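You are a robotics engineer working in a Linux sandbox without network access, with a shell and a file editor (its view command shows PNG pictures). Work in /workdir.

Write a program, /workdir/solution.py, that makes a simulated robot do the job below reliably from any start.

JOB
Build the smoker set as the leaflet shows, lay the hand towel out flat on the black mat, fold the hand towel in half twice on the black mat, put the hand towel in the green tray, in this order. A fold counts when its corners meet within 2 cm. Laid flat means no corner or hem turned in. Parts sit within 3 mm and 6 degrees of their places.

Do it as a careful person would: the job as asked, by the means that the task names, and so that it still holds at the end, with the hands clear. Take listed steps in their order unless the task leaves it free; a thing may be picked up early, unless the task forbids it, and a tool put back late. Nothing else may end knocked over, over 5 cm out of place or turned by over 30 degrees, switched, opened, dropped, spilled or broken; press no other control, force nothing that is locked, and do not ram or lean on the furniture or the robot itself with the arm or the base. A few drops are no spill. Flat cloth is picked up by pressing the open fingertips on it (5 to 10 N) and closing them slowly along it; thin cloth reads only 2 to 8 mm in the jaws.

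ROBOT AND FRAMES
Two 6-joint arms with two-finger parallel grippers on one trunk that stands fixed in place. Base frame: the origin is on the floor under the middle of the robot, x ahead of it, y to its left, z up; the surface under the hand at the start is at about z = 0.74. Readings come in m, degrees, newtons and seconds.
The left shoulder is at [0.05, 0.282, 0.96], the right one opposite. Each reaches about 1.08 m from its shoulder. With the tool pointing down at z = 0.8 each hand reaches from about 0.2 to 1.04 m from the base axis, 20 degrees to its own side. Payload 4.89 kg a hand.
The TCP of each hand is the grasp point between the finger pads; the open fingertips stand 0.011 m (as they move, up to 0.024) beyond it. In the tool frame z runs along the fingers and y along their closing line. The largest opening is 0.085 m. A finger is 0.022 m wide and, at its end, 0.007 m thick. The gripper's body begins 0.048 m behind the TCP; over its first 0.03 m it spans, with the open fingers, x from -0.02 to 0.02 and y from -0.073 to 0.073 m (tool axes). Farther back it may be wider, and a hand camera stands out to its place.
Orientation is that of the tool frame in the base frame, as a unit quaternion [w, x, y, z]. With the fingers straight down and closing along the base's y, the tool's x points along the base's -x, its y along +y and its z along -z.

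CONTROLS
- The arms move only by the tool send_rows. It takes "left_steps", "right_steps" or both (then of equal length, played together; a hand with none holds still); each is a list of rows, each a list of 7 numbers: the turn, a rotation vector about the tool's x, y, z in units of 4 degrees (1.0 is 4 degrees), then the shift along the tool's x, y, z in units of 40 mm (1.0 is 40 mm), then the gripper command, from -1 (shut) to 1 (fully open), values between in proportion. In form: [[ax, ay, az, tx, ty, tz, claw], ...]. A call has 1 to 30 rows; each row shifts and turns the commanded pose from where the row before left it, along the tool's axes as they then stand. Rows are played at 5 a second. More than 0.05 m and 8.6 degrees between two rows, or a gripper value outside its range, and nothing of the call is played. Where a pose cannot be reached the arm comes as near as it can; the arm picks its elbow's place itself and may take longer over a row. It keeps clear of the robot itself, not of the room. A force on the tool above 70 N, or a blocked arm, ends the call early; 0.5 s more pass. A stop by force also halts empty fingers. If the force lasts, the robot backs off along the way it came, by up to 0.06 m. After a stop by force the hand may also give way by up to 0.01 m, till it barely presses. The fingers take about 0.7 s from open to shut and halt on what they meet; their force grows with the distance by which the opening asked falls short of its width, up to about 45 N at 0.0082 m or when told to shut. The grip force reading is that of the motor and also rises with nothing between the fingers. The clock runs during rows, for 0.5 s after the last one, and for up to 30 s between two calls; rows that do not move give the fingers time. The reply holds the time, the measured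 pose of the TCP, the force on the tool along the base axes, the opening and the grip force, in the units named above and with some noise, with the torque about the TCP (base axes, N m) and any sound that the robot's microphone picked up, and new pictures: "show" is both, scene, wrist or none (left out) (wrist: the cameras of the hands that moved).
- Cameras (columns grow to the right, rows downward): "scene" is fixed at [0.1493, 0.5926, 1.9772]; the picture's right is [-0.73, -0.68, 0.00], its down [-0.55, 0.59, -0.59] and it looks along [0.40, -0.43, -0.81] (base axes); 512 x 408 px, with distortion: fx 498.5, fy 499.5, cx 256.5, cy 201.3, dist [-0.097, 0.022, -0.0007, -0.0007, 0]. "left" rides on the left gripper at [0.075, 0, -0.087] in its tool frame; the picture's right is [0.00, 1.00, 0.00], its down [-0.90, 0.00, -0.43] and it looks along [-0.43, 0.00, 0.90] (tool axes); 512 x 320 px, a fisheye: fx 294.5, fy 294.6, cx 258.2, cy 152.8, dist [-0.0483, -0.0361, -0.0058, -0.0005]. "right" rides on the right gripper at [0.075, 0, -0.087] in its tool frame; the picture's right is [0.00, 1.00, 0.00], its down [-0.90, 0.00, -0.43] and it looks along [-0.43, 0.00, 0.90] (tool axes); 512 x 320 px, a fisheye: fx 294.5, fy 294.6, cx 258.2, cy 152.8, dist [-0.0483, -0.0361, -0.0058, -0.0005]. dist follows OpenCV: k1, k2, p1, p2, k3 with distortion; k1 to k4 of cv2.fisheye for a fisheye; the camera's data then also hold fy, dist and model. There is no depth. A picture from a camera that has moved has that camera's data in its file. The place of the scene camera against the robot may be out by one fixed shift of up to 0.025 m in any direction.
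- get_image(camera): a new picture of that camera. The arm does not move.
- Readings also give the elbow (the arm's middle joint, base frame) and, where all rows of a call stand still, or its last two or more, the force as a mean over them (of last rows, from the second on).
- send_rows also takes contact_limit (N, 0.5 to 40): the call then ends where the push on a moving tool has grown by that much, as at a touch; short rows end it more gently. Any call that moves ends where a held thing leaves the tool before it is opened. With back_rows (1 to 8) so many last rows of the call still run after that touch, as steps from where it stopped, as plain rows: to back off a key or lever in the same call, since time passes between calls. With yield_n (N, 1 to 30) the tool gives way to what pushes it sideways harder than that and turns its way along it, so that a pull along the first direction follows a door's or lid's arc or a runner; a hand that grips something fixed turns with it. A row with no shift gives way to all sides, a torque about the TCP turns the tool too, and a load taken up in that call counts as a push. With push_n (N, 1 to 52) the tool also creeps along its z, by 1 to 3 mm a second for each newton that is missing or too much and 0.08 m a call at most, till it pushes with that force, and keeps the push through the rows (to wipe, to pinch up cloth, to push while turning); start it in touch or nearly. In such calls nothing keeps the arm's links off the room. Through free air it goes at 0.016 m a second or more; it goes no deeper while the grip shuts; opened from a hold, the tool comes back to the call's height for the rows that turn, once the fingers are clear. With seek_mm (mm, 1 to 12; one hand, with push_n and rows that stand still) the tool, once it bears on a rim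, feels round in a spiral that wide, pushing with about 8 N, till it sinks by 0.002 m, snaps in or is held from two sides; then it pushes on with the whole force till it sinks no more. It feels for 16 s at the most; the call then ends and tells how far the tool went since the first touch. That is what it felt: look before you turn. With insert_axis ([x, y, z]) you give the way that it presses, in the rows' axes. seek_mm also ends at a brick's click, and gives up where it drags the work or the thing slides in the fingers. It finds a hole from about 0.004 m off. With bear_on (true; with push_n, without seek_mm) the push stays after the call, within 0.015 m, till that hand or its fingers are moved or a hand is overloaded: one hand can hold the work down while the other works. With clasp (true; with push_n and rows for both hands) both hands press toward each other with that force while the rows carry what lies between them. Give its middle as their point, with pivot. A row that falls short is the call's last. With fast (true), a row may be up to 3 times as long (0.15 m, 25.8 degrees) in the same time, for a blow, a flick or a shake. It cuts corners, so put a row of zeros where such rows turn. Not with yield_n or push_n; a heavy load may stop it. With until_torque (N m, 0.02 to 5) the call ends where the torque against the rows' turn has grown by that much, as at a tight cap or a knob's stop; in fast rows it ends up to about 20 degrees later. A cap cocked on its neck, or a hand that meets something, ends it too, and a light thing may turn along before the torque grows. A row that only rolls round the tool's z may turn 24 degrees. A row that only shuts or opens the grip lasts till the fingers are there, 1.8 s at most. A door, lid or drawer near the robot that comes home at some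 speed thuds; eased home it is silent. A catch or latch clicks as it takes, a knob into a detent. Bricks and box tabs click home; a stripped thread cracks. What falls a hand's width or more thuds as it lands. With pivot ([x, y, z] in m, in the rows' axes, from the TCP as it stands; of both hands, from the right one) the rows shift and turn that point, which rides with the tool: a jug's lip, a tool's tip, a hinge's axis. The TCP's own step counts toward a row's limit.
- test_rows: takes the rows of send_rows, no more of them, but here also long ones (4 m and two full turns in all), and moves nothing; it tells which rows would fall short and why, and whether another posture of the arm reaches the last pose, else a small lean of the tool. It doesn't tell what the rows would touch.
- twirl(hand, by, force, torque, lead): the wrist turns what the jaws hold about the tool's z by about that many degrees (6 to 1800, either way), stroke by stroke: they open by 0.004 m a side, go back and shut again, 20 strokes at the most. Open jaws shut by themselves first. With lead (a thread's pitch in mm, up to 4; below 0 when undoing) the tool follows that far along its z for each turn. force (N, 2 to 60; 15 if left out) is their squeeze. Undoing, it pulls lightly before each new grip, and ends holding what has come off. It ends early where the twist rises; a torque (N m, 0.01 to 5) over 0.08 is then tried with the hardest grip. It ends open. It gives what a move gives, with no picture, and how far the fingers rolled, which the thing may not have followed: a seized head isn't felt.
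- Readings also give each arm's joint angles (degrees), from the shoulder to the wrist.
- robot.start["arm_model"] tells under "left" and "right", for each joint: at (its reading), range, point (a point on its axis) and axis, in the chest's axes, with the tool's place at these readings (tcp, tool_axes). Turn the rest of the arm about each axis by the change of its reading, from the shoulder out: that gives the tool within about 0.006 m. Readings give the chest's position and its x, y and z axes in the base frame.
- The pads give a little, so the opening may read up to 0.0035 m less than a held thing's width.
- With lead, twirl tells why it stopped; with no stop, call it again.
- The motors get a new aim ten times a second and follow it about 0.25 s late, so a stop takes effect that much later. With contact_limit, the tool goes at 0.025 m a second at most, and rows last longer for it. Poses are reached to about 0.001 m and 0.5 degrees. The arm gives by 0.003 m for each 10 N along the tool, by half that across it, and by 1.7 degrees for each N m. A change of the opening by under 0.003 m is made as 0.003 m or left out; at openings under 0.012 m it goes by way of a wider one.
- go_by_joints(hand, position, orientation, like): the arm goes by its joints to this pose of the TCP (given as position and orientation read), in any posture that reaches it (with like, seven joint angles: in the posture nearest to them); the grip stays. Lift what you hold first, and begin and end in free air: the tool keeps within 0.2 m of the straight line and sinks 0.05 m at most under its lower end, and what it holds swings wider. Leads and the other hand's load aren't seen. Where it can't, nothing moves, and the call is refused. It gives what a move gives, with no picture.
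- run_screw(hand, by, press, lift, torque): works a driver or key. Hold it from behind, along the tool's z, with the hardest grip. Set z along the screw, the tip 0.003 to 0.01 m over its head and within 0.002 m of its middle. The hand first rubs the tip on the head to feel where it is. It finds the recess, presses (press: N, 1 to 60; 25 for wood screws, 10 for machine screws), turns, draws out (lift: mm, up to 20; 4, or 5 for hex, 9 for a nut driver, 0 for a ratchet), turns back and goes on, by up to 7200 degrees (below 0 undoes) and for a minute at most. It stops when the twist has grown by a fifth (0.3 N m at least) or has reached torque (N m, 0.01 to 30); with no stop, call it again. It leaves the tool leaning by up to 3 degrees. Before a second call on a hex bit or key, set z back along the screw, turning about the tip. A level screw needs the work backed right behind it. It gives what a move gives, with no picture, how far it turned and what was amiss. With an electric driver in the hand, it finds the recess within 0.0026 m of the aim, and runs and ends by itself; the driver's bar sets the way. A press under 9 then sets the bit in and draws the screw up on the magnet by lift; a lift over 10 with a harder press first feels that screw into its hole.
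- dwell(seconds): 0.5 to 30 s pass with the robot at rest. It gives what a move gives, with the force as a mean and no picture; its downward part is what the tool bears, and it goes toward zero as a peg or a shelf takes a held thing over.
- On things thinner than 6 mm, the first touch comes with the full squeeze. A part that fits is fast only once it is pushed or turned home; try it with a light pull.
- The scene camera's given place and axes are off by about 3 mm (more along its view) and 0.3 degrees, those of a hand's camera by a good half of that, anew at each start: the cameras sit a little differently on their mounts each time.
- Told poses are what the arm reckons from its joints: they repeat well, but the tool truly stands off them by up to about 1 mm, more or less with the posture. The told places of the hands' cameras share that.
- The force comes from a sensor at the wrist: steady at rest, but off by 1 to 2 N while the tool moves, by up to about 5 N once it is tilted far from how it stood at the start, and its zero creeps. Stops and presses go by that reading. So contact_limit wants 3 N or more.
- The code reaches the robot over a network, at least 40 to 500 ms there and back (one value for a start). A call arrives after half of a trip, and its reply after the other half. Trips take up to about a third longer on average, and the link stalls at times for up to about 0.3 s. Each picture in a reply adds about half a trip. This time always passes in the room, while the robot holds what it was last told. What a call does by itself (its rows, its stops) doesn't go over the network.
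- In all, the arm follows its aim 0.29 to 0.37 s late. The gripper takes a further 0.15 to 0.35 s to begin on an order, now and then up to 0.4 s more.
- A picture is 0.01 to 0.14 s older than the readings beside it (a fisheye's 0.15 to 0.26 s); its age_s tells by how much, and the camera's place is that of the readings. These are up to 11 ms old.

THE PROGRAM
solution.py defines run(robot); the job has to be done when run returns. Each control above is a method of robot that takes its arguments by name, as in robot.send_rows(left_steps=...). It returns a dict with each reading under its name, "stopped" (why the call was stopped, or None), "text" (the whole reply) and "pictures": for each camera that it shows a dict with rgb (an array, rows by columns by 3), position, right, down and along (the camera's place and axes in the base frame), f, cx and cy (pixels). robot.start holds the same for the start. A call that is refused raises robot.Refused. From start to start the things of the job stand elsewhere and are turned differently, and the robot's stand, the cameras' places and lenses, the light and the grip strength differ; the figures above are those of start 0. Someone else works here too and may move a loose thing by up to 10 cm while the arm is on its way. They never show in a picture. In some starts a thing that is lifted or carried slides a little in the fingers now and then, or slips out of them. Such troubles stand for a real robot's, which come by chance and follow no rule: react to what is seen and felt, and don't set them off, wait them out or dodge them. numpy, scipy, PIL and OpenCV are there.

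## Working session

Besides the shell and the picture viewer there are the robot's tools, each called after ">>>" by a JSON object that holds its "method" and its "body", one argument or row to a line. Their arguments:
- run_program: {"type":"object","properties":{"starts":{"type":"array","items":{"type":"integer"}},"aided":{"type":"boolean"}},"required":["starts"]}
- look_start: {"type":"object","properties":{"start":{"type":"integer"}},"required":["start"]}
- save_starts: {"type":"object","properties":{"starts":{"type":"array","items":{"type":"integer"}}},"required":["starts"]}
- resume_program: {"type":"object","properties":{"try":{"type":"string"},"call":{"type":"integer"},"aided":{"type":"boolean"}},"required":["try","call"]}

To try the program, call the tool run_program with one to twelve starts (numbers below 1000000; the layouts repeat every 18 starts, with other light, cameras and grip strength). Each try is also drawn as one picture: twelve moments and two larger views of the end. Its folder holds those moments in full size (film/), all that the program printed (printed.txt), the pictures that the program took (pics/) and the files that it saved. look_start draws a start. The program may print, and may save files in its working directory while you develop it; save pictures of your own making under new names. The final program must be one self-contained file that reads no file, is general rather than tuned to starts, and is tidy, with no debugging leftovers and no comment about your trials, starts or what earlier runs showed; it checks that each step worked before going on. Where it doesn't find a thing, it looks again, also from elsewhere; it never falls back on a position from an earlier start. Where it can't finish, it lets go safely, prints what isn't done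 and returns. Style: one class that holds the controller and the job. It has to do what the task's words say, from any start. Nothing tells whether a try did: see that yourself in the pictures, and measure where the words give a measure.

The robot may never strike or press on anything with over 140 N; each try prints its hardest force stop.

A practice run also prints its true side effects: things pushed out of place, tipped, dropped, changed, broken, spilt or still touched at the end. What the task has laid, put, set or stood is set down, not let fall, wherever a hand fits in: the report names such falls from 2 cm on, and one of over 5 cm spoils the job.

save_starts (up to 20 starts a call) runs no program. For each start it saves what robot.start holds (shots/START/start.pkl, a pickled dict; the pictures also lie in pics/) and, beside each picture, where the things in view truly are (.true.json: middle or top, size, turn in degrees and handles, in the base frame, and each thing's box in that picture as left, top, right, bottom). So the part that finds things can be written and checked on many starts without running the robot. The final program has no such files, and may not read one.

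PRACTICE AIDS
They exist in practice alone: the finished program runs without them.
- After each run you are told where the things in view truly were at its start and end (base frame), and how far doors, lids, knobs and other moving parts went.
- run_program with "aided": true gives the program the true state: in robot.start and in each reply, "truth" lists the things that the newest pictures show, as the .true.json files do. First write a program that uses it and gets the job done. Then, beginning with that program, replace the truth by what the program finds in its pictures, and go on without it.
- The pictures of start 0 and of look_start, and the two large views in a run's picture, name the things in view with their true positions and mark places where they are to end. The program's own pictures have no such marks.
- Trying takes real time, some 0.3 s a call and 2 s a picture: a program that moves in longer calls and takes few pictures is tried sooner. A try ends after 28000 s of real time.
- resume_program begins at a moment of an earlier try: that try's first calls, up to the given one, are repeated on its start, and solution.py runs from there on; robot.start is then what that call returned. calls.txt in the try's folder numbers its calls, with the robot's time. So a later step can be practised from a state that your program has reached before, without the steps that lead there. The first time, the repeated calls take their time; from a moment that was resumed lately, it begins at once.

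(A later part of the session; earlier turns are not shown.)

```bash
cd /workdir; cat src/00_head.py src/10_motion.py; cat dev.py
```

```text
"""Builds the smoker set, then spreads the hand towel, folds it twice and puts it in the tray."""
import functools
import itertools

import cv2
import numpy as np
from scipy import ndimage
from scipy.optimize import least_squares
from scipy.spatial.transform import Rotation

HANDS = ("left", "right")
SIDE = {"left": 1, "right": -1}
OTHER = {"left": "right", "right": "left"}
UP = np.array([0.0, 0.0, 1.0])
FINGERS_DOWN = np.diag([-1.0, 1.0, -1.0])
CAMERA_AT = np.array([0.075, 0.0, -0.087])
OPEN = 0.085
UPPER_ARM, FOREARM = 0.425, 0.392
FULL_STRETCH = 0.809
FULL_ROLL = 168
TABLE = 0.74

MAT = np.array([0.336, 0.356])
MAT_THICKNESS = 0.002
TRAY = np.array([0.195, 0.195])
TRAY_HEIGHT = 0.02
TRAY_WALL = 0.005
TRAY_FLOOR = 0.002
TOWEL = 0.277
FOLD_BITE = (0.042, 0.007, 1.0)
STAND_HEIGHT = 0.27
BOARD = np.array([0.236, 0.09])
BOARD_TOP = 0.015
RECESS_SPACING = 0.0811
STONE = 0.024
STONE_DROP = 0.0195
TIN_PLAIN_SIDE = 133

# The parts in the leaflet's order. "rims" and "feet" are circles (radius, height) that show all round, and on the
# camera's side only. The fingertips go down to the height "tips", where the part is "width" across. A part's foot
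# ends at the height "seat" over the foot of the thing that it goes "on". One that isn't round has a "period" of turn.
PARTS = {
    "coaster": dict(radius=0.0295, height=0.016, width=0.059, tips=0.0105, on="board", seat=0.008,
                    rims=((0.0293, 0.016), (0.0267, 0.016)), feet=((0.029, 0.0005),)),
    "glass": dict(radius=0.031, height=0.08, width=0.061, tips=0.055, on="coaster", seat=0.004,
                  rims=((0.0313, 0.08), (0.0285, 0.08)), feet=()),
    "stone": dict(radius=0.017, height=STONE, width=STONE, tips=0.0185, on="glass", seat=0.012, period=90),
    "top": dict(radius=0.036, height=0.038, width=0.045, tips=0.022, on="glass", seat=0.072,
                rims=((0.0134, 0.037), (0.0223, 0.038), (0.036, 0.017)), feet=((0.0365, 0.0085),)),
    "basket": dict(radius=0.0165, height=0.023, width=0.032, tips=0.014, on="top", seat=0.026,
                   rims=((0.0168, 0.023), (0.0145, 0.023)), feet=((0.012, 0.0005),)),
    "lid": dict(radius=0.0225, height=0.034, width=0.044, tips=0.005, on="top", seat=0.038,
                rims=((0.022, 0.018), (0.009, 0.0315)), feet=((0.0225, 0.0005),)),
    "tin": dict(radius=0.022, height=0.047, width=0.043, tips=0.028, on="board", seat=0.008, period=360,
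                rims=((0.0211, 0.047),), feet=((0.0204, 0.0005), (0.021, 0.038))),
    "dish": dict(radius=0.025, height=0.028, width=0.049, tips=0.016, on="board", seat=0.008,
                 rims=((0.0226, 0.0275), (0.0249, 0.027)), feet=((0.0206, 0.0005),)),
}
SEARCH_ORDER = ("board", "glass", "top", "dish", "coaster", "tin", "basket", "lid", "stone")


def unit(vector):
    return np.asarray(vector, float) / (np.linalg.norm(vector, axis=-1, keepdims=True) + 1e-12)


def heading(degrees):
    return np.array([np.cos(np.radians(degrees)), np.sin(np.radians(degrees))])


def bearing(vector):
    return np.degrees(np.arctan2(vector[1], vector[0]))


def wrap(degrees, period=360.0):
    return (degrees + period / 2) % period - period / 2


def at(xy, z):
    """Points with the given plan positions and height."""
    xy = np.asarray(xy, float)[..., :2]
    return np.concatenate([xy, np.broadcast_to(np.asarray(z, float)[..., None], xy.shape[:-1] + (1,))], -1)


def turn(axis, degrees):
    return Rotation.from_rotvec(unit(axis) * np.radians(degrees)).as_matrix()


def axes(yaw):
    """Rows: the plan directions ahead and to the left of a frame turned by yaw."""
    return np.array([heading(yaw), heading(yaw + 90)])


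def downward(yaw=0.0, lean=0.0, toward=0.0):
    """Tool axes with the fingers down, turned by yaw, their tips leaning toward a bearing."""
    return turn(at(heading(toward - 90), 0), lean) @ turn(UP, yaw) @ FINGERS_DOWN


def tip_length(gap):
    """How far the fingertips stand beyond the TCP at an opening."""
    return np.sqrt(0.0575 ** 2 - (gap / 2 - 0.0055) ** 2) - 0.033


def project(picture, points):
    offset = np.asarray(points, float) - picture["position"]
    x, y, z = (offset @ np.asarray(picture[name]) for name in ("right", "down", "along"))
    k = picture["dist"]
    radius = np.hypot(x, y) + 1e-12
    angle = np.minimum(np.arctan2(radius, z), 1.25)
    if picture["model"] == "fisheye":
        a2 = angle ** 2
        scale = angle * (1 + a2 * (k[0] + a2 * (k[1] + a2 * (k[2] + a2 * k[3])))) / radius
    else:
        slope = np.tan(np.minimum(angle, 0.95))
        scale = slope * (1 + slope ** 2 * (k[0] + slope ** 2 * (k[1] + slope ** 2 * k[4]))) / radius
    return np.stack([picture["f"] * x * scale + picture["cx"], picture["fy"] * y * scale + picture["cy"]], -1)


def sample(image, pixels):
    """Image values at pixel positions of any shape; zero outside the image."""
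    flat = np.asarray(pixels, np.float32).reshape(-1, 2)
    count = len(flat)
    table = np.zeros((-(-count // 1024) * 1024, 2), np.float32)
    table[:count] = flat
    values = cv2.remap(image, table.reshape(-1, 1024, 2), None, cv2.INTER_LINEAR)
    return values.reshape((-1,) + image.shape[2:])[:count].reshape(pixels.shape[:-1] + image.shape[2:])


def plan_grid(centre, half, pitch, yaw=0.0):
    """Plan positions of a raster round a centre; its rows run ahead, its columns to the left."""
    ahead, left = (np.arange(-round(h / pitch), round(h / pitch) + 1) * pitch for h in np.broadcast_to(half, 2))
    return np.asarray(centre)[:2] + np.stack(np.meshgrid(ahead, left, indexing="ij"), -1) @ axes(yaw)


def within(points, centre, yaw, size, margin=0.0):
    """Whether plan points lie in a rectangle."""
    local = (np.asarray(points)[..., :2] - centre) @ axes(yaw).T
    return np.all(np.abs(local) <= np.asarray(size) / 2 + margin, -1)


def disc(radius):
    size = 2 * int(round(radius)) + 1
    return cv2.getStructuringElement(cv2.MORPH_ELLIPSE, (size, size))


def rectangle_edges(size, z, count=14, part=0.9):
    """Edge samples along the sides of a level rectangle: each a point, a tangent and the side it shows to."""
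    edges = np.zeros((4, count, 3, 3))
    for side, (axis, sign) in zip(edges, itertools.product((0, 1), (-1, 1))):
        side[:, 0, axis] = sign * size[axis] / 2
        side[:, 0, 1 - axis] = np.linspace(-part, part, count) * size[1 - axis] / 2
        side[:, 0, 2] = z
        side[:, 1, 1 - axis] = 1
    return edges.reshape(-1, 3, 3)


def circle_edges(radius, z, centre=(0.0, 0.0), foot=False, count=36):
    """Edge samples round a level circle; a foot shows only to its outside."""
    radial = heading(np.arange(count) * 360 / count).T
    return np.stack([at(radial * radius + centre, z), at(radial[:, ::-1] * [-1, 1], 0), at(radial * foot, 0)], 1)


def edges_of(name):
    """The edge samples of the board or a part, from the middle of its foot."""
    if name == "board":
        recesses = ((-RECESS_SPACING, 0.02225), (0.0, 0.0305), (RECESS_SPACING, 0.02225))
        return np.concatenate([rectangle_edges(BOARD, BOARD_TOP)]
                              + [circle_edges(radius, BOARD_TOP, (along, 0)) for along, radius in recesses])
    if name == "stone":
        top, foot = (rectangle_edges((STONE - 0.0005,) * 2, z, 9, 0.75) for z in (STONE - 0.0005, 0.0005))
        foot[:, 2, :2] = np.sign(foot[:, 0, :2]) * (1 - foot[:, 1, :2])
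        return np.concatenate([top, foot])
    return np.concatenate([circle_edges(*rim) for rim in PARTS[name]["rims"]]
                          + [circle_edges(*foot, foot=True) for foot in PARTS[name]["feet"]])


def height_of(name):
    return {"tray": TRAY_HEIGHT, "board": BOARD_TOP}.get(name) or PARTS[name]["height"]


def finger_points(gap):
    """Points on the outside of the fingers, in the tool frame."""
    tip = tip_length(gap)
    levels = [(tip, 0.011, gap / 2), (tip, 0.011, gap / 2 + 0.007), (tip - 0.015, 0.011, gap / 2 + 0.009),
              (tip - 0.03, 0.012, gap / 2 + 0.018), (tip - 0.045, 0.016, gap / 2 + 0.031),
              (-0.05, 0.02, gap / 2 + 0.032)]
    return np.array([(sx * x, sy * y, z) for z, x, y in levels for sx in (-1, 0, 1) for sy in (-1, 1)])


def hand_points(gap):
    """Points on the outside of a hand and its camera, in the tool frame."""
    knuckles = list(itertools.product((-0.02, 0.02), (-0.073, -0.035, 0, 0.035, 0.073), (-0.05, -0.08)))
    body = [circle_edges(radius, z, count=24)[:, 0] for radius, z in ((0.054, -0.08), (0.054, -0.14), (0.054, -0.2), (0.06, -0.26))]
    camera = CAMERA_AT + list(itertools.product((-0.022, 0.022), (-0.022, 0, 0.022), (-0.022, 0.022)))
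    return np.concatenate([finger_points(gap), knuckles, *body, camera])


class Job:
    """Controls the two arms and does the whole job."""

    def __init__(self, robot):
        self.robot = robot
        self.state = robot.start
        self.gap = {hand: OPEN for hand in HANDS}
        self.mount = {hand: np.zeros(3) for hand in HANDS}
        self.wood_tint = {}
        self.table = TABLE
        self.mat = self.mat_yaw = None
        self.table_near = self.table_left = None
        self.places = {}
        self.seated = []
        self.load = np.zeros((0, 3))
        self.stands = None
        self.random = np.random.default_rng(0)

    # ------------------------------------------------------------------ moving

    def pose(self, hand):
        w, x, y, z = self.state[hand + "_orientation"]
        return np.array(self.state[hand + "_position"]), Rotation.from_quat([x, y, z, w]).as_matrix()

    def opening(self, hand):
        return self.state[hand + "_finger_gap"]

    @staticmethod
    def shoulder(hand):
        return np.array([0.06, 0.42 * SIDE[hand], 0.96])

    def wrist(self, hand, position, frame):
        """The three wrist joints, from the tool's side on, and the level direction across the arm's plane."""
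        last = position - 0.242 * frame[:, 2]
        out = last - self.shoulder(hand)
        swing = bearing(out) + SIDE[hand] * np.degrees(np.arcsin(min(1, 0.133 / np.hypot(*out[:2]))))
        across = at(heading(swing + 90), 0)
        middle = last - 0.1 * unit(np.cross(frame[:, 2], across))
        return last, middle, middle + 0.133 * SIDE[hand] * across, across

    def posture(self, hand, position, frame):
        """For a pose of the tool, how far upper arm and forearm must stretch, and the last joint's angle."""
        *_, first, across = self.wrist(hand, position, frame)
        return np.linalg.norm(first - self.shoulder(hand)), bearing((across @ frame[:, 1], -across @ frame[:, 0]))

    def arm_balls(self, hand, position, frame, *_):
        """Balls (x, y, z, radius) that cover an arm and its hand."""
        last, middle, first, across = self.wrist(hand, position, frame)
        shoulder, inward = self.shoulder(hand), -0.138 * SIDE[hand] * across
        stretch, line = np.linalg.norm(first - shoulder), unit(first - shoulder)
        along = min(UPPER_ARM, (UPPER_ARM ** 2 - FOREARM ** 2 + stretch ** 2) / (2 * stretch))
        elbow = shoulder + along * line + np.sqrt(UPPER_ARM ** 2 - along ** 2) * np.cross(line, across)
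        tool = position + np.array([(0, 0, 0), (0, 0, -0.08), (0, 0.05, -0.05), (0, -0.05, -0.05), CAMERA_AT]) @ frame.T
        links = ((shoulder + inward, elbow + inward, 0.066), (elbow + inward, elbow, 0.06), (elbow, first, 0.045),
                 (first - inward / 7, middle, 0.045), (middle, last, 0.045), (last - 0.02 * frame[:, 2], tool[1], 0.05),
                 (tool[2], tool[3], 0.025), (tool[0], tool[1], 0.02), (tool[4], tool[1], 0.03))
        return np.concatenate([np.linspace([*start, radius], [*end, radius], 9) for start, end, radius in links])

    def arms_apart(self, poses):
        """The least distance between the arms, with the hands at {hand: (position, axes)} or where they are."""
        left, right = (self.arm_balls(hand, *(poses.get(hand) or self.pose(hand))) for hand in HANDS)
        return (np.linalg.norm(left[:, None, :3] - right[:, :3], axis=-1) - left[:, None, 3] - right[:, 3]).min()

    def room_along(self, ways):
        return min(self.arms_apart(dict(zip(ways, poses))) for poses in zip(*ways.values()))

    def reaches(self, hand, position, frame, *_):
        """Whether the arm gets to a pose with some bend left in its elbow and some turn in its wrist."""
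        stretch, roll = self.posture(hand, position, frame)
        return stretch < FULL_STRETCH and abs(roll) < FULL_ROLL

    def within_reach(self, hand, point, frame, beyond=0.0):
        """The pose with a point so far along the fingers, leaned outward and rolled back as little as the arm needs."""
        outward = at(heading(bearing(point - self.shoulder(hand)) - 90), 0)
        for lean in range(0, 62, 2):
            leaned = turn(outward, lean) @ frame
            position = point - beyond * leaned[:, 2]
            stretch, roll = self.posture(hand, position, leaned)
            if stretch < FULL_STRETCH:
                break
        return position, leaned @ turn(UP, roll - np.clip(roll, -FULL_ROLL, FULL_ROLL))

    def turning(self, hand, start, goal):
        """The tilt and the roll from one pose to another; the roll goes the way round that the wrist's range allows."""
        relative = start[1].T @ goal[1]
        tilt = Rotation.align_vectors([relative[:, 2]], [UP])[0]
        roll = bearing(tilt.inv().apply(relative[:, 0]))
        expected = self.posture(hand, *start[:2])[1] - self.posture(hand, *goal[:2])[1]
        return tilt.as_rotvec(), expected + wrap(roll - expected)

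    def waypoints(self, legs, step, starts=None):
        """One (position, axes, gap) a row for each hand that the legs name."""
        hands = [hand for hand in HANDS if any(hand in leg for leg in legs)]
        now = {hand: (*(starts[hand] if starts else self.pose(hand)), self.gap[hand]) for hand in hands}
        ways = {hand: [] for hand in hands}
        for leg in legs:
            goal, turns, count = {}, {}, leg.get("rows", 1)
            for hand, old in now.items():
                asked = (*leg.get(hand, ()), None, None, None)
                goal[hand] = tuple(o if a is None else a for o, a in zip(old, asked))
                tilt, roll = turns[hand] = self.turning(hand, old, goal[hand])
                count = max(count, np.linalg.norm(goal[hand][0] - old[0]) / leg.get("step", step),
                            np.hypot(np.degrees(np.linalg.norm(tilt)), roll) / 8)
            count = int(np.ceil(count - 1e-6))
            for hand, old in now.items():
                tilt, roll = turns[hand]
                for part in np.arange(1, count + 1) / count:
                    ways[hand].append((old[0] + (goal[hand][0] - old[0]) * part,
                                       old[1] @ Rotation.from_rotvec(tilt * part).as_matrix() @ turn(UP, roll * part),
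                                       old[2] + (goal[hand][2] - old[2]) * part))
            now = goal
        return ways

    @staticmethod
    def rows(start, way):
        rows = []
        for (position, frame, *_), (ahead, turned, gap) in zip([start] + way, way):
            spin = np.degrees(Rotation.from_matrix(frame.T @ turned).as_rotvec()) / 4
            shift = frame.T @ (ahead - position) / 0.04
            rows.append([float(v) for v in (*spin, *shift, np.clip(2 * gap / OPEN - 1, -1, 1))])
        return rows

    def move(self, *legs, step=0.04, **options):
        """Plays legs, each {hand: (position, axes, gap)} with None for 'as it is'. True if the hands got there."""
        ways = self.waypoints(legs, step)
        if self.room_along(ways) < min(0.025, self.arms_apart({}) - 0.002):
            return False
        rows = {hand: self.rows(self.pose(hand), way) for hand, way in ways.items()}
        count = len(next(iter(ways.values())))
        for first in range(0, count, 30):
            steps = {hand + "_steps": rows[hand][first:first + 30] for hand in ways}
            self.state = self.robot.send_rows(**steps, **options)
            aims = {hand: way[:first + 30][-1] for hand, way in ways.items()}
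            self.gap.update({hand: aim[2] for hand, aim in aims.items()})
            if self.state["stopped"] or any(np.linalg.norm(aim[0] - self.pose(hand)[0]) > 0.025 for hand, aim in aims.items()):
                return False
        return True

    def travel(self, goals, height=0.24, step=0.04, rests=1):
        """Takes hands to {hand: (position, axes, gap)}: up, across at the least clear level over a height, and down."""
        for level in self.table + np.arange(height, 0.38, 0.015):
            rise, cross = {}, {}
            for hand, (position, frame, *gap) in goals.items():
                start, held = self.pose(hand)
                rise[hand] = self.within_reach(hand, at(start, max(start[2], level)), held)
                cross[hand] = (*self.within_reach(hand, at(position, max(position[2], level)), frame), *gap)
            ways = self.waypoints([cross], 0.02, rise).values()
            if all(self.hand_clearance(*pose) > 0.012 for way in ways for pose in way):
                break
        return self.move(rise, cross, goals, {"rows": rests}, step=step)

    @staticmethod
    def yaw_of(frame):
        """The turn of a downward tool about the vertical."""
        upright = Rotation.align_vectors([-UP], [frame[:, 2]])[0].as_matrix() @ frame
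        return bearing(-upright[:, 0])

    def rest(self, *hands):
        """Parks hands high at their own sides, out of the other's way."""
        goals = {hand: (np.array([0.5, SIDE[hand] * max(0.42, SIDE[hand] * self.mat[1] + 0.4), self.table + 0.3]),
                        downward(), OPEN) for hand in hands}
        goals = {hand: goal for hand, goal in goals.items() if np.linalg.norm(goal[0] - self.pose(hand)[0]) > 0.02}
        if goals and not self.travel(goals):
            for hand in [*goals, *goals]:
                self.travel({hand: goals[hand]})

    def approach(self, goals, height, rests=1):
        """Travels with empty hands; if that fails, goes again by way of the parking places."""
        if self.travel(goals, height, rests=rests):
            return True
        self.rest(*HANDS)
        return self.travel(goals, height, rests=rests)

"""logging wrapper used during development only"""
import copy, time, pickle, traceback, numpy as np
from main import *
def log(*a):
    open('log.txt','a').write(' '.join(str(x) for x in a)+'\n')
def r3(v,k=3): return np.round(np.asarray(v,float),k).tolist()
class Spy:
    def __init__(s,robot):
        s.r=robot; s.start=robot.start; s.Refused=robot.Refused; s.truth={}; s.n=0; s.t=0; s.note(robot.start)
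    def note(s,r):
        for t in r.get('truth') or []: s.truth[t['name']]=t
    def __getattr__(s,name):
        def call(**k):
            t0=time.time(); r=getattr(s.r,name)(**k); s.n+=1; s.note(r)
            if name=='get_image':
                p=r['pictures'][k['camera']]; log(' #%d'%s.n,'pic',k['camera']); return r
            if 'time' in r:
                s.t=r['time']
                hs=[h for h in HANDS if h+'_steps' in k] or HANDS
                extra={a:b for a,b in r.items() if not a.startswith(('left_','right_','chest','left joints','right joints')) and a not in('text','pictures','truth','time','stopped')}
                log(' #%d'%s.n,'t',r['time'],name if name!='send_rows' else len(k[hs[0]+'_steps']),{a:b for a,b in k.items() if 'steps' not in a} or '',*[f"{h[0]} {r[h+'_position']} F{r[h+'_wrist_force']} g{r[h+'_finger_gap']}" for h in hs],(r['stopped'] or '')[:90],str(extra or '')[:260] if not r['stopped'] else r.get('heard',''),'rt%.0f'%(time.time()-t0))
            return r
        return call
class Dev(Job):
    def __init__(s,robot):
        super().__init__(Spy(robot)); s.npic=0; s.aided='truth' in robot.start; s.stage=None; s.v={}; s.rng=np.random.default_rng(int(np.asarray(robot.start['pictures']['scene']['rgb']).sum()))
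    def develop(s,camera,raw):
        p=super().develop(camera,raw); s.npic+=1; p['id']=s.npic
        keep={k:raw[k] for k in raw}; st={k:v for k,v in s.state.items() if k not in('pictures','text','arm_model','truth')}
        pickle.dump(dict(camera=camera,raw=keep,state=st,truth=dict(s.robot.truth),mount=s.mount.get(camera),places=copy.deepcopy(s.places),call=s.robot.n),open('p%03d.pkl'%s.npic,'wb'))
        return p
    def keep(s,tag,**k):
        env={a:copy.deepcopy(getattr(s,a)) for a in('mat','mat_yaw','table','table_near','table_left','places','stands','wood_tint')}
        pickle.dump(dict(tag=tag,env=env,truth=dict(s.robot.truth),call=s.robot.n,t=s.robot.t,stage=s.stage,v=dict(s.v),**k),open('events.pkl','ab'))
    def towel_truth(s):
        t=s.robot.truth.get('hand towel'); return t and (t['own_corners'],t['lies_open'],t['top_z'])
    def find_towel(s,pictures,height=0.006):
        t=super().find_towel(pictures,height); s.keep('towel',pics=[p['id'] for p in pictures],towel=t,height=height)
        if t is None: log('TOWEL none'); return t
        sh=s.towel_rectangle(t)
        log('TOWEL pics',[p['id'] for p in pictures],'area %.2f'%(t['area']/TOWEL**2),t['whole'],{k:r3(v,4) for k,v in sh.items()},'TRUE',s.towel_truth()); return t
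    def pinch(s,poses,*a,**k):
        r=super().pinch(poses,*a,**k); log('PINCH',list(poses),'->',r,[s.opening(h) for h in poses])
        s.peek('pinched',list(poses),poses=poses); return r
    def peek(s,tag,hands,**k):
        if s.aided and s.stage in ('tray','move'):
            p=s.snap(hands[0]); s.keep(tag,pic=p['id'],tips={h:s.fingertips(h) for h in hands},gaps={h:s.opening(h) for h in hands},**k)
    def let_go(s,hands,*a,**k):
        s.peek('release',list(hands)); return super().let_go(hands,*a,**k)
    def vary(s,stage):
        s.stage=stage; s.v={k:v[s.rng.integers(len(v))] for k,v in s.variants[stage].items()}
        if 'both' in s.v: s.v['bite'],s.v['short']=s.v.pop('both')
        log('STEP',stage,s.v)
    def drag_towel(s,*a): log('STEP drag'); s.stage='drag'; return super().drag_towel(*a)
    def trail_towel(s,*a): log('STEP trail'); s.stage='trail'; return super().trail_towel(*a)
    def move(s,*legs,**k):
        way=s.waypoints(legs,k.get('step',0.04)); n=s.robot.n; r=super().move(*legs,**k)
        if n==s.robot.n: log('REFUSED',[f.name for f in traceback.extract_stack()][-4:-1],r3(s.room_along(way)),r3(s.arms_apart({})))
        if r and 'push_n' not in k:
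            for h,w in way.items():
                e=np.linalg.norm(w[-1][0]-s.pose(h)[0])
                if e>0.006: log('SHORT',h,r3(w[-1][0]),r3(e))
        return r
    def note(s,*a):
        log(*[x if isinstance(x,str) else r3(x,2) for x in a])
    def true(s,name):
        t=s.robot.truth.get(FULL[name]); return t and (t['centre'][:2],t['foot_top_z'][0],t['yaw'],t['tilt'])
    def measure(s,name,pictures,*a):
        before=s.places[name].copy(); r=super().measure(name,pictures,*a)
        v=s.outline_score(pictures,s.visible_edges(name,pictures),s.places[name][None])[0]
        log('MEASURE',name,'pic',[p['id'] for p in pictures],r,r3(s.places[name],4),'moved',r3((s.places[name]-before)[:3]*1000,1),'%.2f'%v,'TRUE',s.true(name)); return r
    def read_tin(s):
        super().read_tin(); log('TIN',s.npic,s.places['tin'][3],'TRUE',s.true('tin'))
    def calibrate(s):
        r=super().calibrate(); log('CAL',r,r3(s.mount['right']*1000,2),r3(s.places['board'],4)); return r
    def find_things(s,pictures,names):
        super().find_things(pictures,names); log('FOUND',[p['id'] for p in pictures],{n:r3(s.places[n]) if n in s.places else None for n in names})
    def plan_grip(s,name):
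        r=super().plan_grip(name); log('PLAN',name,[(round(s.yaw_of(f)),r3(f[2,0],2)) for f in r]); return r
FULL={'coaster':'copper coaster','glass':'small whisky glass','stone':'grey chilling stone','top':'oak smoker top','basket':'steel chip basket','lid':'walnut smoker lid','tin':'red oak chip tin','dish':'blue almond dish','board':'slate serving board'}
```

```bash
cd /workdir; cat src/20_vision.py
```

```text
    # ------------------------------------------------------------------ seeing

    def develop(self, camera, raw):
        """Adds to a picture what the finders need: colours, gradients and the pixels clear of the fingers."""
        picture = {**raw, **{k: np.array(raw[k], float) for k in ("position", "right", "down", "along")}}
        picture["camera"] = camera
        colour = cv2.GaussianBlur(np.asarray(raw["rgb"]).astype(np.float32), (0, 0), 0.7)
        clear = np.zeros(colour.shape[:2], np.uint8)
        clear[3:-3, 3:-3] = 1
        if camera in HANDS:
            position, frame = picture["tool"] = self.pose(camera)
            picture["position"] += frame @ self.mount[camera]
            gap = self.opening(camera)
            inside = [(0.011, gap / 2, tip_length(gap) - 0.038), (0.02, 0.3 * gap + 0.003, -0.055)]
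            finger = np.concatenate([finger_points(gap)[1::2], inside])
            for side in (-1, 1):
                pixels = project(picture, position + finger * [1, side, 1] @ frame.T)
                cv2.fillConvexPoly(clear, cv2.convexHull(pixels.astype(np.int32)), 0)
            clear = cv2.erode(clear, disc(4))
            clear[3:7, 7:-7] = clear[7, 7:-7]
        picture["colour"] = colour
        picture["clear"] = clear.astype(np.float32)
        level = np.log(colour + 12)
        picture["slopes"] = [cv2.Sobel(level, cv2.CV_32F, dx, 1 - dx, scale=1 / 8) for dx in (1, 0)]
        return picture

    def snap(self, camera):
        return self.develop(camera, self.robot.get_image(camera=camera)["pictures"][camera])

    def view_pose(self, hand, target, distance, yaw=0.0, slant=16.5, tilt=0.0):
        """A pose from which the hand's camera sees a point, its sight slanted that far from the fingers' way."""
        sight = turn([0, 1, 0], -slant) @ UP
        outward = at(heading(bearing(target - self.shoulder(hand)) - 90), 0)
        for lean in range(0, 62, 2):
            frame = turn(outward, lean) @ downward(yaw, tilt, yaw)
            position = target - frame @ (sight * distance + CAMERA_AT)
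            if self.posture(hand, position, frame)[0] < FULL_STRETCH:
                break
        return position, frame, OPEN

    def look(self, views, height=0.24):
        """Takes hands to their viewing poses and returns their pictures."""
        self.approach(views, height, 2)
        return [self.snap(hand) for hand in views]

    def close_look(self, target, yaw=0.0, distance=0.17, slant=16.5, hand="right", tilt=0.0):
        """A hand's picture of a point, from as near and from as near that yaw as there is room."""
        options = itertools.product((0, 0.03, 0.06, 0.1, 0.15, 0.2), (0, 30, -30, 60, -60, 90, -90))
        for farther, swing in sorted(options, key=lambda option: option[0] + abs(option[1]) / 600):
            pose = self.view_pose(hand, target, distance + farther, yaw + swing, slant, tilt)
            if self.reaches(hand, *pose) and self.hand_clearance(*pose) > 0.015:
                break
        return self.look({hand: pose}, 0.125)[0]

    @staticmethod
    def rectify(picture, grid, z):
        """The colours of a level raster as a picture shows them, and where it shows them."""
        pixels = project(picture, at(grid, z))
        return sample(picture["colour"], pixels), sample(picture["clear"], pixels) > 0.99

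    @staticmethod
    def tints(colour):
        """Brightness, red against blue, and green against both, as logarithms."""
        red, green, blue = np.moveaxis(np.log(colour + 4), -1, 0)
        return green, red - blue, 2 * green - red - blue

    @staticmethod
    def edge_strength(picture, edges):
        """For edge samples, how well an edge of the picture runs along each, and whether it is in view."""
        points, tangents, sides = np.moveaxis(edges, -2, 0)
        pixels = project(picture, points)
        along = unit(project(picture, points + 0.001 * tangents) - pixels)
        dx, dy = (sample(slope, pixels) for slope in picture["slopes"])
        across = np.linalg.norm(dx * along[..., 1:] - dy * along[..., :1], axis=-1)
        astray = np.linalg.norm(dx * along[..., :1] + dy * along[..., 1:], axis=-1)
        sight = unit(picture["position"] - points)
        seen = (sample(picture["clear"], pixels) > 0.99) & ((sight * sides).sum(-1) >= 0.12 * sides.any(-1))
        return (across - astray) / (across + astray + 0.08) * seen, seen

    def edge_score(self, pictures, edges, places, frames):
        """How well edge samples fit the pictures when they are put at each place with each set of axes."""
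        placed = edges @ np.swapaxes(frames, -1, -2)[..., None, :, :] + places[..., None, None, :] * [[1], [0], [0]]
        results = [self.edge_strength(picture, placed) for picture in pictures]
        seen = sum(result[1].sum(-1) for result in results)
        return sum(result[0].sum(-1) for result in results) / np.maximum(seen, 0.5 * len(edges))

    def outline_score(self, pictures, edges, poses):
        """The edge score of a level thing at each (x, y, z, yaw)."""
        frames = Rotation.from_rotvec(np.radians(poses[:, 3:]) * UP).as_matrix()
        return self.edge_score(pictures, edges, poses[:, :3], frames)

    def fit_outline(self, pictures, edges, pose, steps, rounds=3, span=3):
        return self.climb(lambda poses: self.outline_score(pictures, edges, poses), pose, steps, rounds, span)

    @staticmethod
    def edge_field(pictures, grid, z):
        """The edges that the pictures agree on in a level raster, as complex numbers of twice their direction."""
        field, weight = 0, 0
        for picture in pictures:
            pixels = project(picture, at(grid, z))
            ahead, left = np.gradient(np.log(sample(picture["colour"], pixels) + 12), axis=(0, 1))
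            doubled = ((ahead + 1j * left) ** 2).sum(-1)
            size = np.sqrt(np.abs(doubled)) + 1e-6
            seen = cv2.erode(sample(picture["clear"], pixels), disc(1)) > 0.99
            field, weight = field + seen * doubled / size / (size + 0.08), weight + seen
        return field / np.maximum(weight, 1.5)

    def likely_poses(self, fields, grid, edges, yaws, count):
        """The (x, y, z, yaw) at which a level outline best matches edge fields, given by height."""
        pitch = np.linalg.norm(grid[1, 0] - grid[0, 0])
        edges = edges[~edges[:, 2].any(-1)]
        reach = int(np.linalg.norm(edges[:, 0, :2], axis=1).max() / pitch) + 2
        matches = np.zeros((len(yaws),) + grid.shape[:2], np.float32)
        for match, yaw in zip(matches, yaws):
            for z in np.unique(edges[:, 0, 2]):
                level = edges[edges[:, 0, 2] == z][:, :2, :2] @ axes(yaw)
                cells = tuple((level[:, 0] / pitch).round().astype(int).T + reach)
                kernel = np.zeros((2 * reach + 1,) * 2, complex)
                np.add.at(kernel, cells, -(level[:, 1] @ [1, 1j]) ** 2)
                for part in (np.real, np.imag):
                    match += cv2.filter2D(part(fields(z)).astype(np.float32), -1, part(kernel).astype(np.float32),
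                                          borderType=cv2.BORDER_CONSTANT)
        best = matches.max(0)
        peaks = np.argwhere(best == ndimage.maximum_filter(best, 9))
        peaks = peaks[np.argsort(-best[tuple(peaks.T)])[:count]]
        return [np.array([*grid[a, b], self.table, yaws[matches[:, a, b].argmax()]]) for a, b in peaks]

    @staticmethod
    def climb(score, start, steps, rounds, span=3):
        """Maximises a score on ever finer rasters round a start. Returns the place and its score."""
        best = np.array(start, float)
        offsets = np.array(list(itertools.product(*[range(-span, span + 1) if s else [0] for s in steps])))
        for count in range(rounds):
            tried = best + offsets * np.asarray(steps) / 2 ** count
            values = score(tried)
            best = tried[np.argmax(values)]
        return best, values.max()

    def on_mat(self, ahead, left):
        return self.mat + np.array([ahead, left]) @ axes(self.mat_yaw)

    def in_mat_frame(self, points):
        return (np.asarray(points)[..., :2] - self.mat) @ axes(self.mat_yaw).T

    def find_mat(self, pictures):
        """Finds the dark mat on the lighter table. Returns its (x, y, z, yaw), or None."""
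        grid = plan_grid([0.75, 0.1], (0.55, 1.1), 0.01)
        darkness, weight = np.zeros((2,) + grid.shape[:2], np.float32)
        for picture in pictures:
            colour, seen = self.rectify(picture, grid, self.table)
            light = self.tints(colour)[0]
            if seen.sum() > 200:
                trust = 1.0 if picture["camera"] in HANDS else 0.4
                darkness += trust * seen * np.clip((np.percentile(light[seen], 75) - light - 0.5) * 4, -1, 1)
                weight += trust * seen
        darkness /= np.maximum(weight, 1)
        patch = plan_grid([0, 0], 0.3, 0.01)
        found = []
        for yaw in range(-40, 41, 5):
            inside = within(patch, 0, yaw, MAT, -0.005)
            border = within(patch, 0, yaw, MAT, 0.03) & ~within(patch, 0, yaw, MAT, 0.005)
            kernel = (inside / inside.sum() - border / border.sum()).astype(np.float32)
            match = cv2.filter2D(darkness, -1, kernel, borderType=cv2.BORDER_CONSTANT)
            found.append((match.max(), *grid[np.unravel_index(match.argmax(), match.shape)], yaw))
        match, x, y, yaw = max(found)
        if match < 0.7:
            return None
        close = [picture for picture in pictures if picture["camera"] in HANDS]
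        edges = rectangle_edges(MAT, MAT_THICKNESS)
        return self.fit_outline(close, edges, (x, y, self.table, yaw), (0.003, 0.003, 0, 1), 3, 5)[0]

    def find_tray(self, pictures):
        """Finds the green tray. Returns its (x, y, z, yaw), or None."""
        grid = plan_grid(self.mat, (0.5, 0.8), 0.005)
        green, weight = np.zeros((2,) + grid.shape[:2], np.float32)
        for picture in pictures:
            colour, seen = self.rectify(picture, grid, self.table + TRAY_HEIGHT / 2)
            green += seen * np.where(self.tints(colour)[2] > 0.55, 1, -1)
            weight += seen
        green /= np.maximum(weight, 1)
        patch = plan_grid([0, 0], 0.17, 0.005)
        found = []
        for yaw in range(-45, 45, 5):
            inside = within(patch, 0, yaw, TRAY)
            border = within(patch, 0, yaw, TRAY, 0.02) & ~inside
            rim = inside & ~within(patch, 0, yaw, TRAY, -0.015)
            kernel = (0.5 * inside / inside.sum() + 0.5 * rim / rim.sum() - border / border.sum()).astype(np.float32)
            match = cv2.filter2D(green, -1, kernel, borderType=cv2.BORDER_CONSTANT)
            found.append((match.max(), *grid[np.unravel_index(match.argmax(), match.shape)], yaw))
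        match, x, y, yaw = max(found)
        if match < 0.6:
            return None
        edges = rectangle_edges(TRAY - 0.002, TRAY_HEIGHT, part=0.8)
        return self.fit_outline(pictures, edges, (x, y, self.table, yaw), (0.002, 0.002, 0, 1), 2)[0]

    def on_table(self, points, margin=0.0):
        local = self.in_mat_frame(points)
        return (local[..., 0] > self.table_near + margin) & (local[..., 1] < self.table_left - margin)

    def find_table_edges(self, pictures):
        """The table's near edge and left end in the mat's frame: where it turns dark beyond the mat."""
        edges = []
        for axis, sign, span, across in ((0, -1, (0.176, 0.4), (-0.17, 0.17)), (1, 1, (0.25, 0.8), (-0.17, 0.3))):
            out = sign * np.arange(*span, 0.002)
            local = np.stack(np.meshgrid(out, np.linspace(*across, 40), indexing="ij"), -1)
            grid = self.mat + (local[..., ::-1] if axis else local) @ axes(self.mat_yaw)
            drops = []
            for picture in pictures:
                colour, seen = self.rectify(picture, grid, self.table)
                red = np.log(colour[..., 0] + 4)
                drops.append(np.ma.array(red[:-4] - red[4:], mask=~(seen[:-4] & seen[4:])))
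            drops = np.ma.concatenate(drops, 1)
            drop = np.ma.median(drops, 1).filled(0) * (drops.count(1) > 10)
            edges.append(out[drop.argmax() + 2] if drop.max() > 0.25 else out[-1])
        self.table_near, self.table_left = edges

    def pale_things(self, pictures, grid, z):
        """Where all pictures that show a point of a level raster see cloth or card, and where any shows it."""
        pale, shown = np.ones(grid.shape[:2], bool), np.zeros(grid.shape[:2], bool)
        top = plan_grid(self.mat, (0.3, 0.7), 0.005, self.mat_yaw)
        top = top[self.on_table(top, 0.005) & ~within(top, self.mat, self.mat_yaw, MAT, 0.005)]
        over_mat = within(grid, self.mat, self.mat_yaw, MAT, -0.005)
        for picture in pictures:
            colour, seen = self.rectify(picture, top, self.table)
            light, warmth, green = self.tints(colour[seen])
            tint = self.wood_tint.get(picture["camera"], 0.5)
            wood = (warmth > tint - 0.2) & (np.abs(green) < 0.25)
            if wood.sum() > 60:
                level, tint = np.median(light[wood]), np.median(warmth[wood])
                self.wood_tint.setdefault(picture["camera"], tint)
            else:
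                level = np.percentile(self.tints(picture["colour"])[0], 90) - 0.35
            colour, seen = self.rectify(picture, grid, z)
            light, warmth, green = self.tints(colour)
            white = (warmth > tint - 0.65) & (warmth < tint - 0.17) & (light > level - 0.45) & (np.abs(green) < 0.3)
            pale &= np.where(over_mat, light > level - 0.2, white) | ~seen
            shown |= seen
        for name in self.places.keys() - {"tray"}:
            pale &= self.beside(grid, name) > 0.006
        return pale & shown, shown

    def find_stands(self, pictures):
        """For each strip of the table, how far ahead the foot of a standing card is (in the mat's frame)."""
        grid = plan_grid(self.on_mat(0.25, -0.2), (0.25, 0.8), 0.004, self.mat_yaw)
        local = self.in_mat_frame(grid)
        pale = self.pale_things(pictures, grid, self.table)[0] & self.on_table(grid, 0.01)
        pale = cv2.morphologyEx(pale.astype(np.uint8), cv2.MORPH_OPEN, disc(1))
        labels, count = ndimage.label(cv2.morphologyEx(pale, cv2.MORPH_CLOSE, disc(3)))
        feet = np.full(grid.shape[1], 9.0)
        for label in range(1, count + 1):
            card = labels == label
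            if card.sum() * 0.004 ** 2 > 0.006 and local[card][:, 0].max() > 0.25:
                feet = np.minimum(feet, np.where(card, local[..., 0], 9.0).min(0))
        feet = ndimage.maximum_filter1d(ndimage.minimum_filter1d(feet, 21), 21)
        self.stands = local[0, :, 1], ndimage.minimum_filter1d(feet, 3)

    def behind_stands(self, points):
        """How far plan points lie beyond the foot of a standing card."""
        local = self.in_mat_frame(points)
        strips, feet = self.stands
        return local[..., 0] - feet[np.clip(np.searchsorted(strips, local[..., 1]), 0, len(feet) - 1)]

    def clearance(self, points, skip=()):
        """The least distance of some points from the standing cards, the tray, the board and the parts."""
        gaps = [np.ones(1)]
        if self.stands is not None:
            height = points[:, 2] - self.table
            gaps.append(np.maximum(0.59 * height - 0.81 * self.behind_stands(points), height - STAND_HEIGHT))
        for name, place in self.places.items():
            if name not in skip:
                aside = self.beside(points, name)
                if name == "tray":
                    aside = np.maximum(aside, -aside - TRAY_WALL)
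                gaps.append(np.maximum(aside, points[:, 2] - place[2] - height_of(name)))
        return min(gap.min() for gap in gaps)

    def beside(self, points, name):
        """How far plan points lie outside the tray, the board or a part."""
        place = self.places[name]
        local = (np.asarray(points)[..., :2] - place[:2]) @ axes(place[3]).T
        if name in PARTS:
            return np.linalg.norm(local, axis=-1) - PARTS[name]["radius"]
        return (np.abs(local) - (TRAY if name == "tray" else BOARD) / 2).max(-1)

    def hand_clearance(self, position, frame, gap, skip=()):
        return self.clearance(position + np.concatenate([hand_points(gap), self.load]) @ frame.T, skip)

    def survey(self):
        """Finds the mat, the table's edges, the standing cards, the tray, the board and the parts."""
        pictures = [self.develop(camera, raw) for camera, raw in self.state["pictures"].items()]
        mat = self.find_mat(pictures)
        for shift in (0.0, 0.25, -0.25):
            if mat is None:
                targets = {hand: at([0.68, shift + 0.25 * SIDE[hand]], self.table) for hand in HANDS}
                pictures += self.look({hand: self.view_pose(hand, targets[hand], 0.5) for hand in HANDS})
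                mat = self.find_mat(pictures)
        if mat is None:
            raise RuntimeError("the black mat was not found")
        self.mat, self.mat_yaw = mat[:2], mat[3]
        pictures = [picture for picture in pictures if picture["camera"] in HANDS]
        stops = (((-0.1, 0.14), (-0.09, -0.27)), ((-0.06, 0.36), (-0.09, -0.5)),
                 ((0.15, 0.34), (0.11, -0.5)), ((0.12, 0.14), (0.11, -0.27)))
        for spots in stops:
            pictures += self.look({hand: self.view_pose(hand, at(self.on_mat(*spot), self.table), distance)
                                   for hand, spot, distance in zip(HANDS, spots, (0.43, 0.38))})
        self.find_table_edges(pictures)
        left, right = ([picture for picture in pictures if picture["camera"] == hand] for hand in HANDS)
        self.find_things(right, ["board"])
        self.find_stands(pictures)
        self.find_things(right, PARTS)
        tray = self.find_tray(left)
        if tray is not None:
            self.places["tray"] = tray
```

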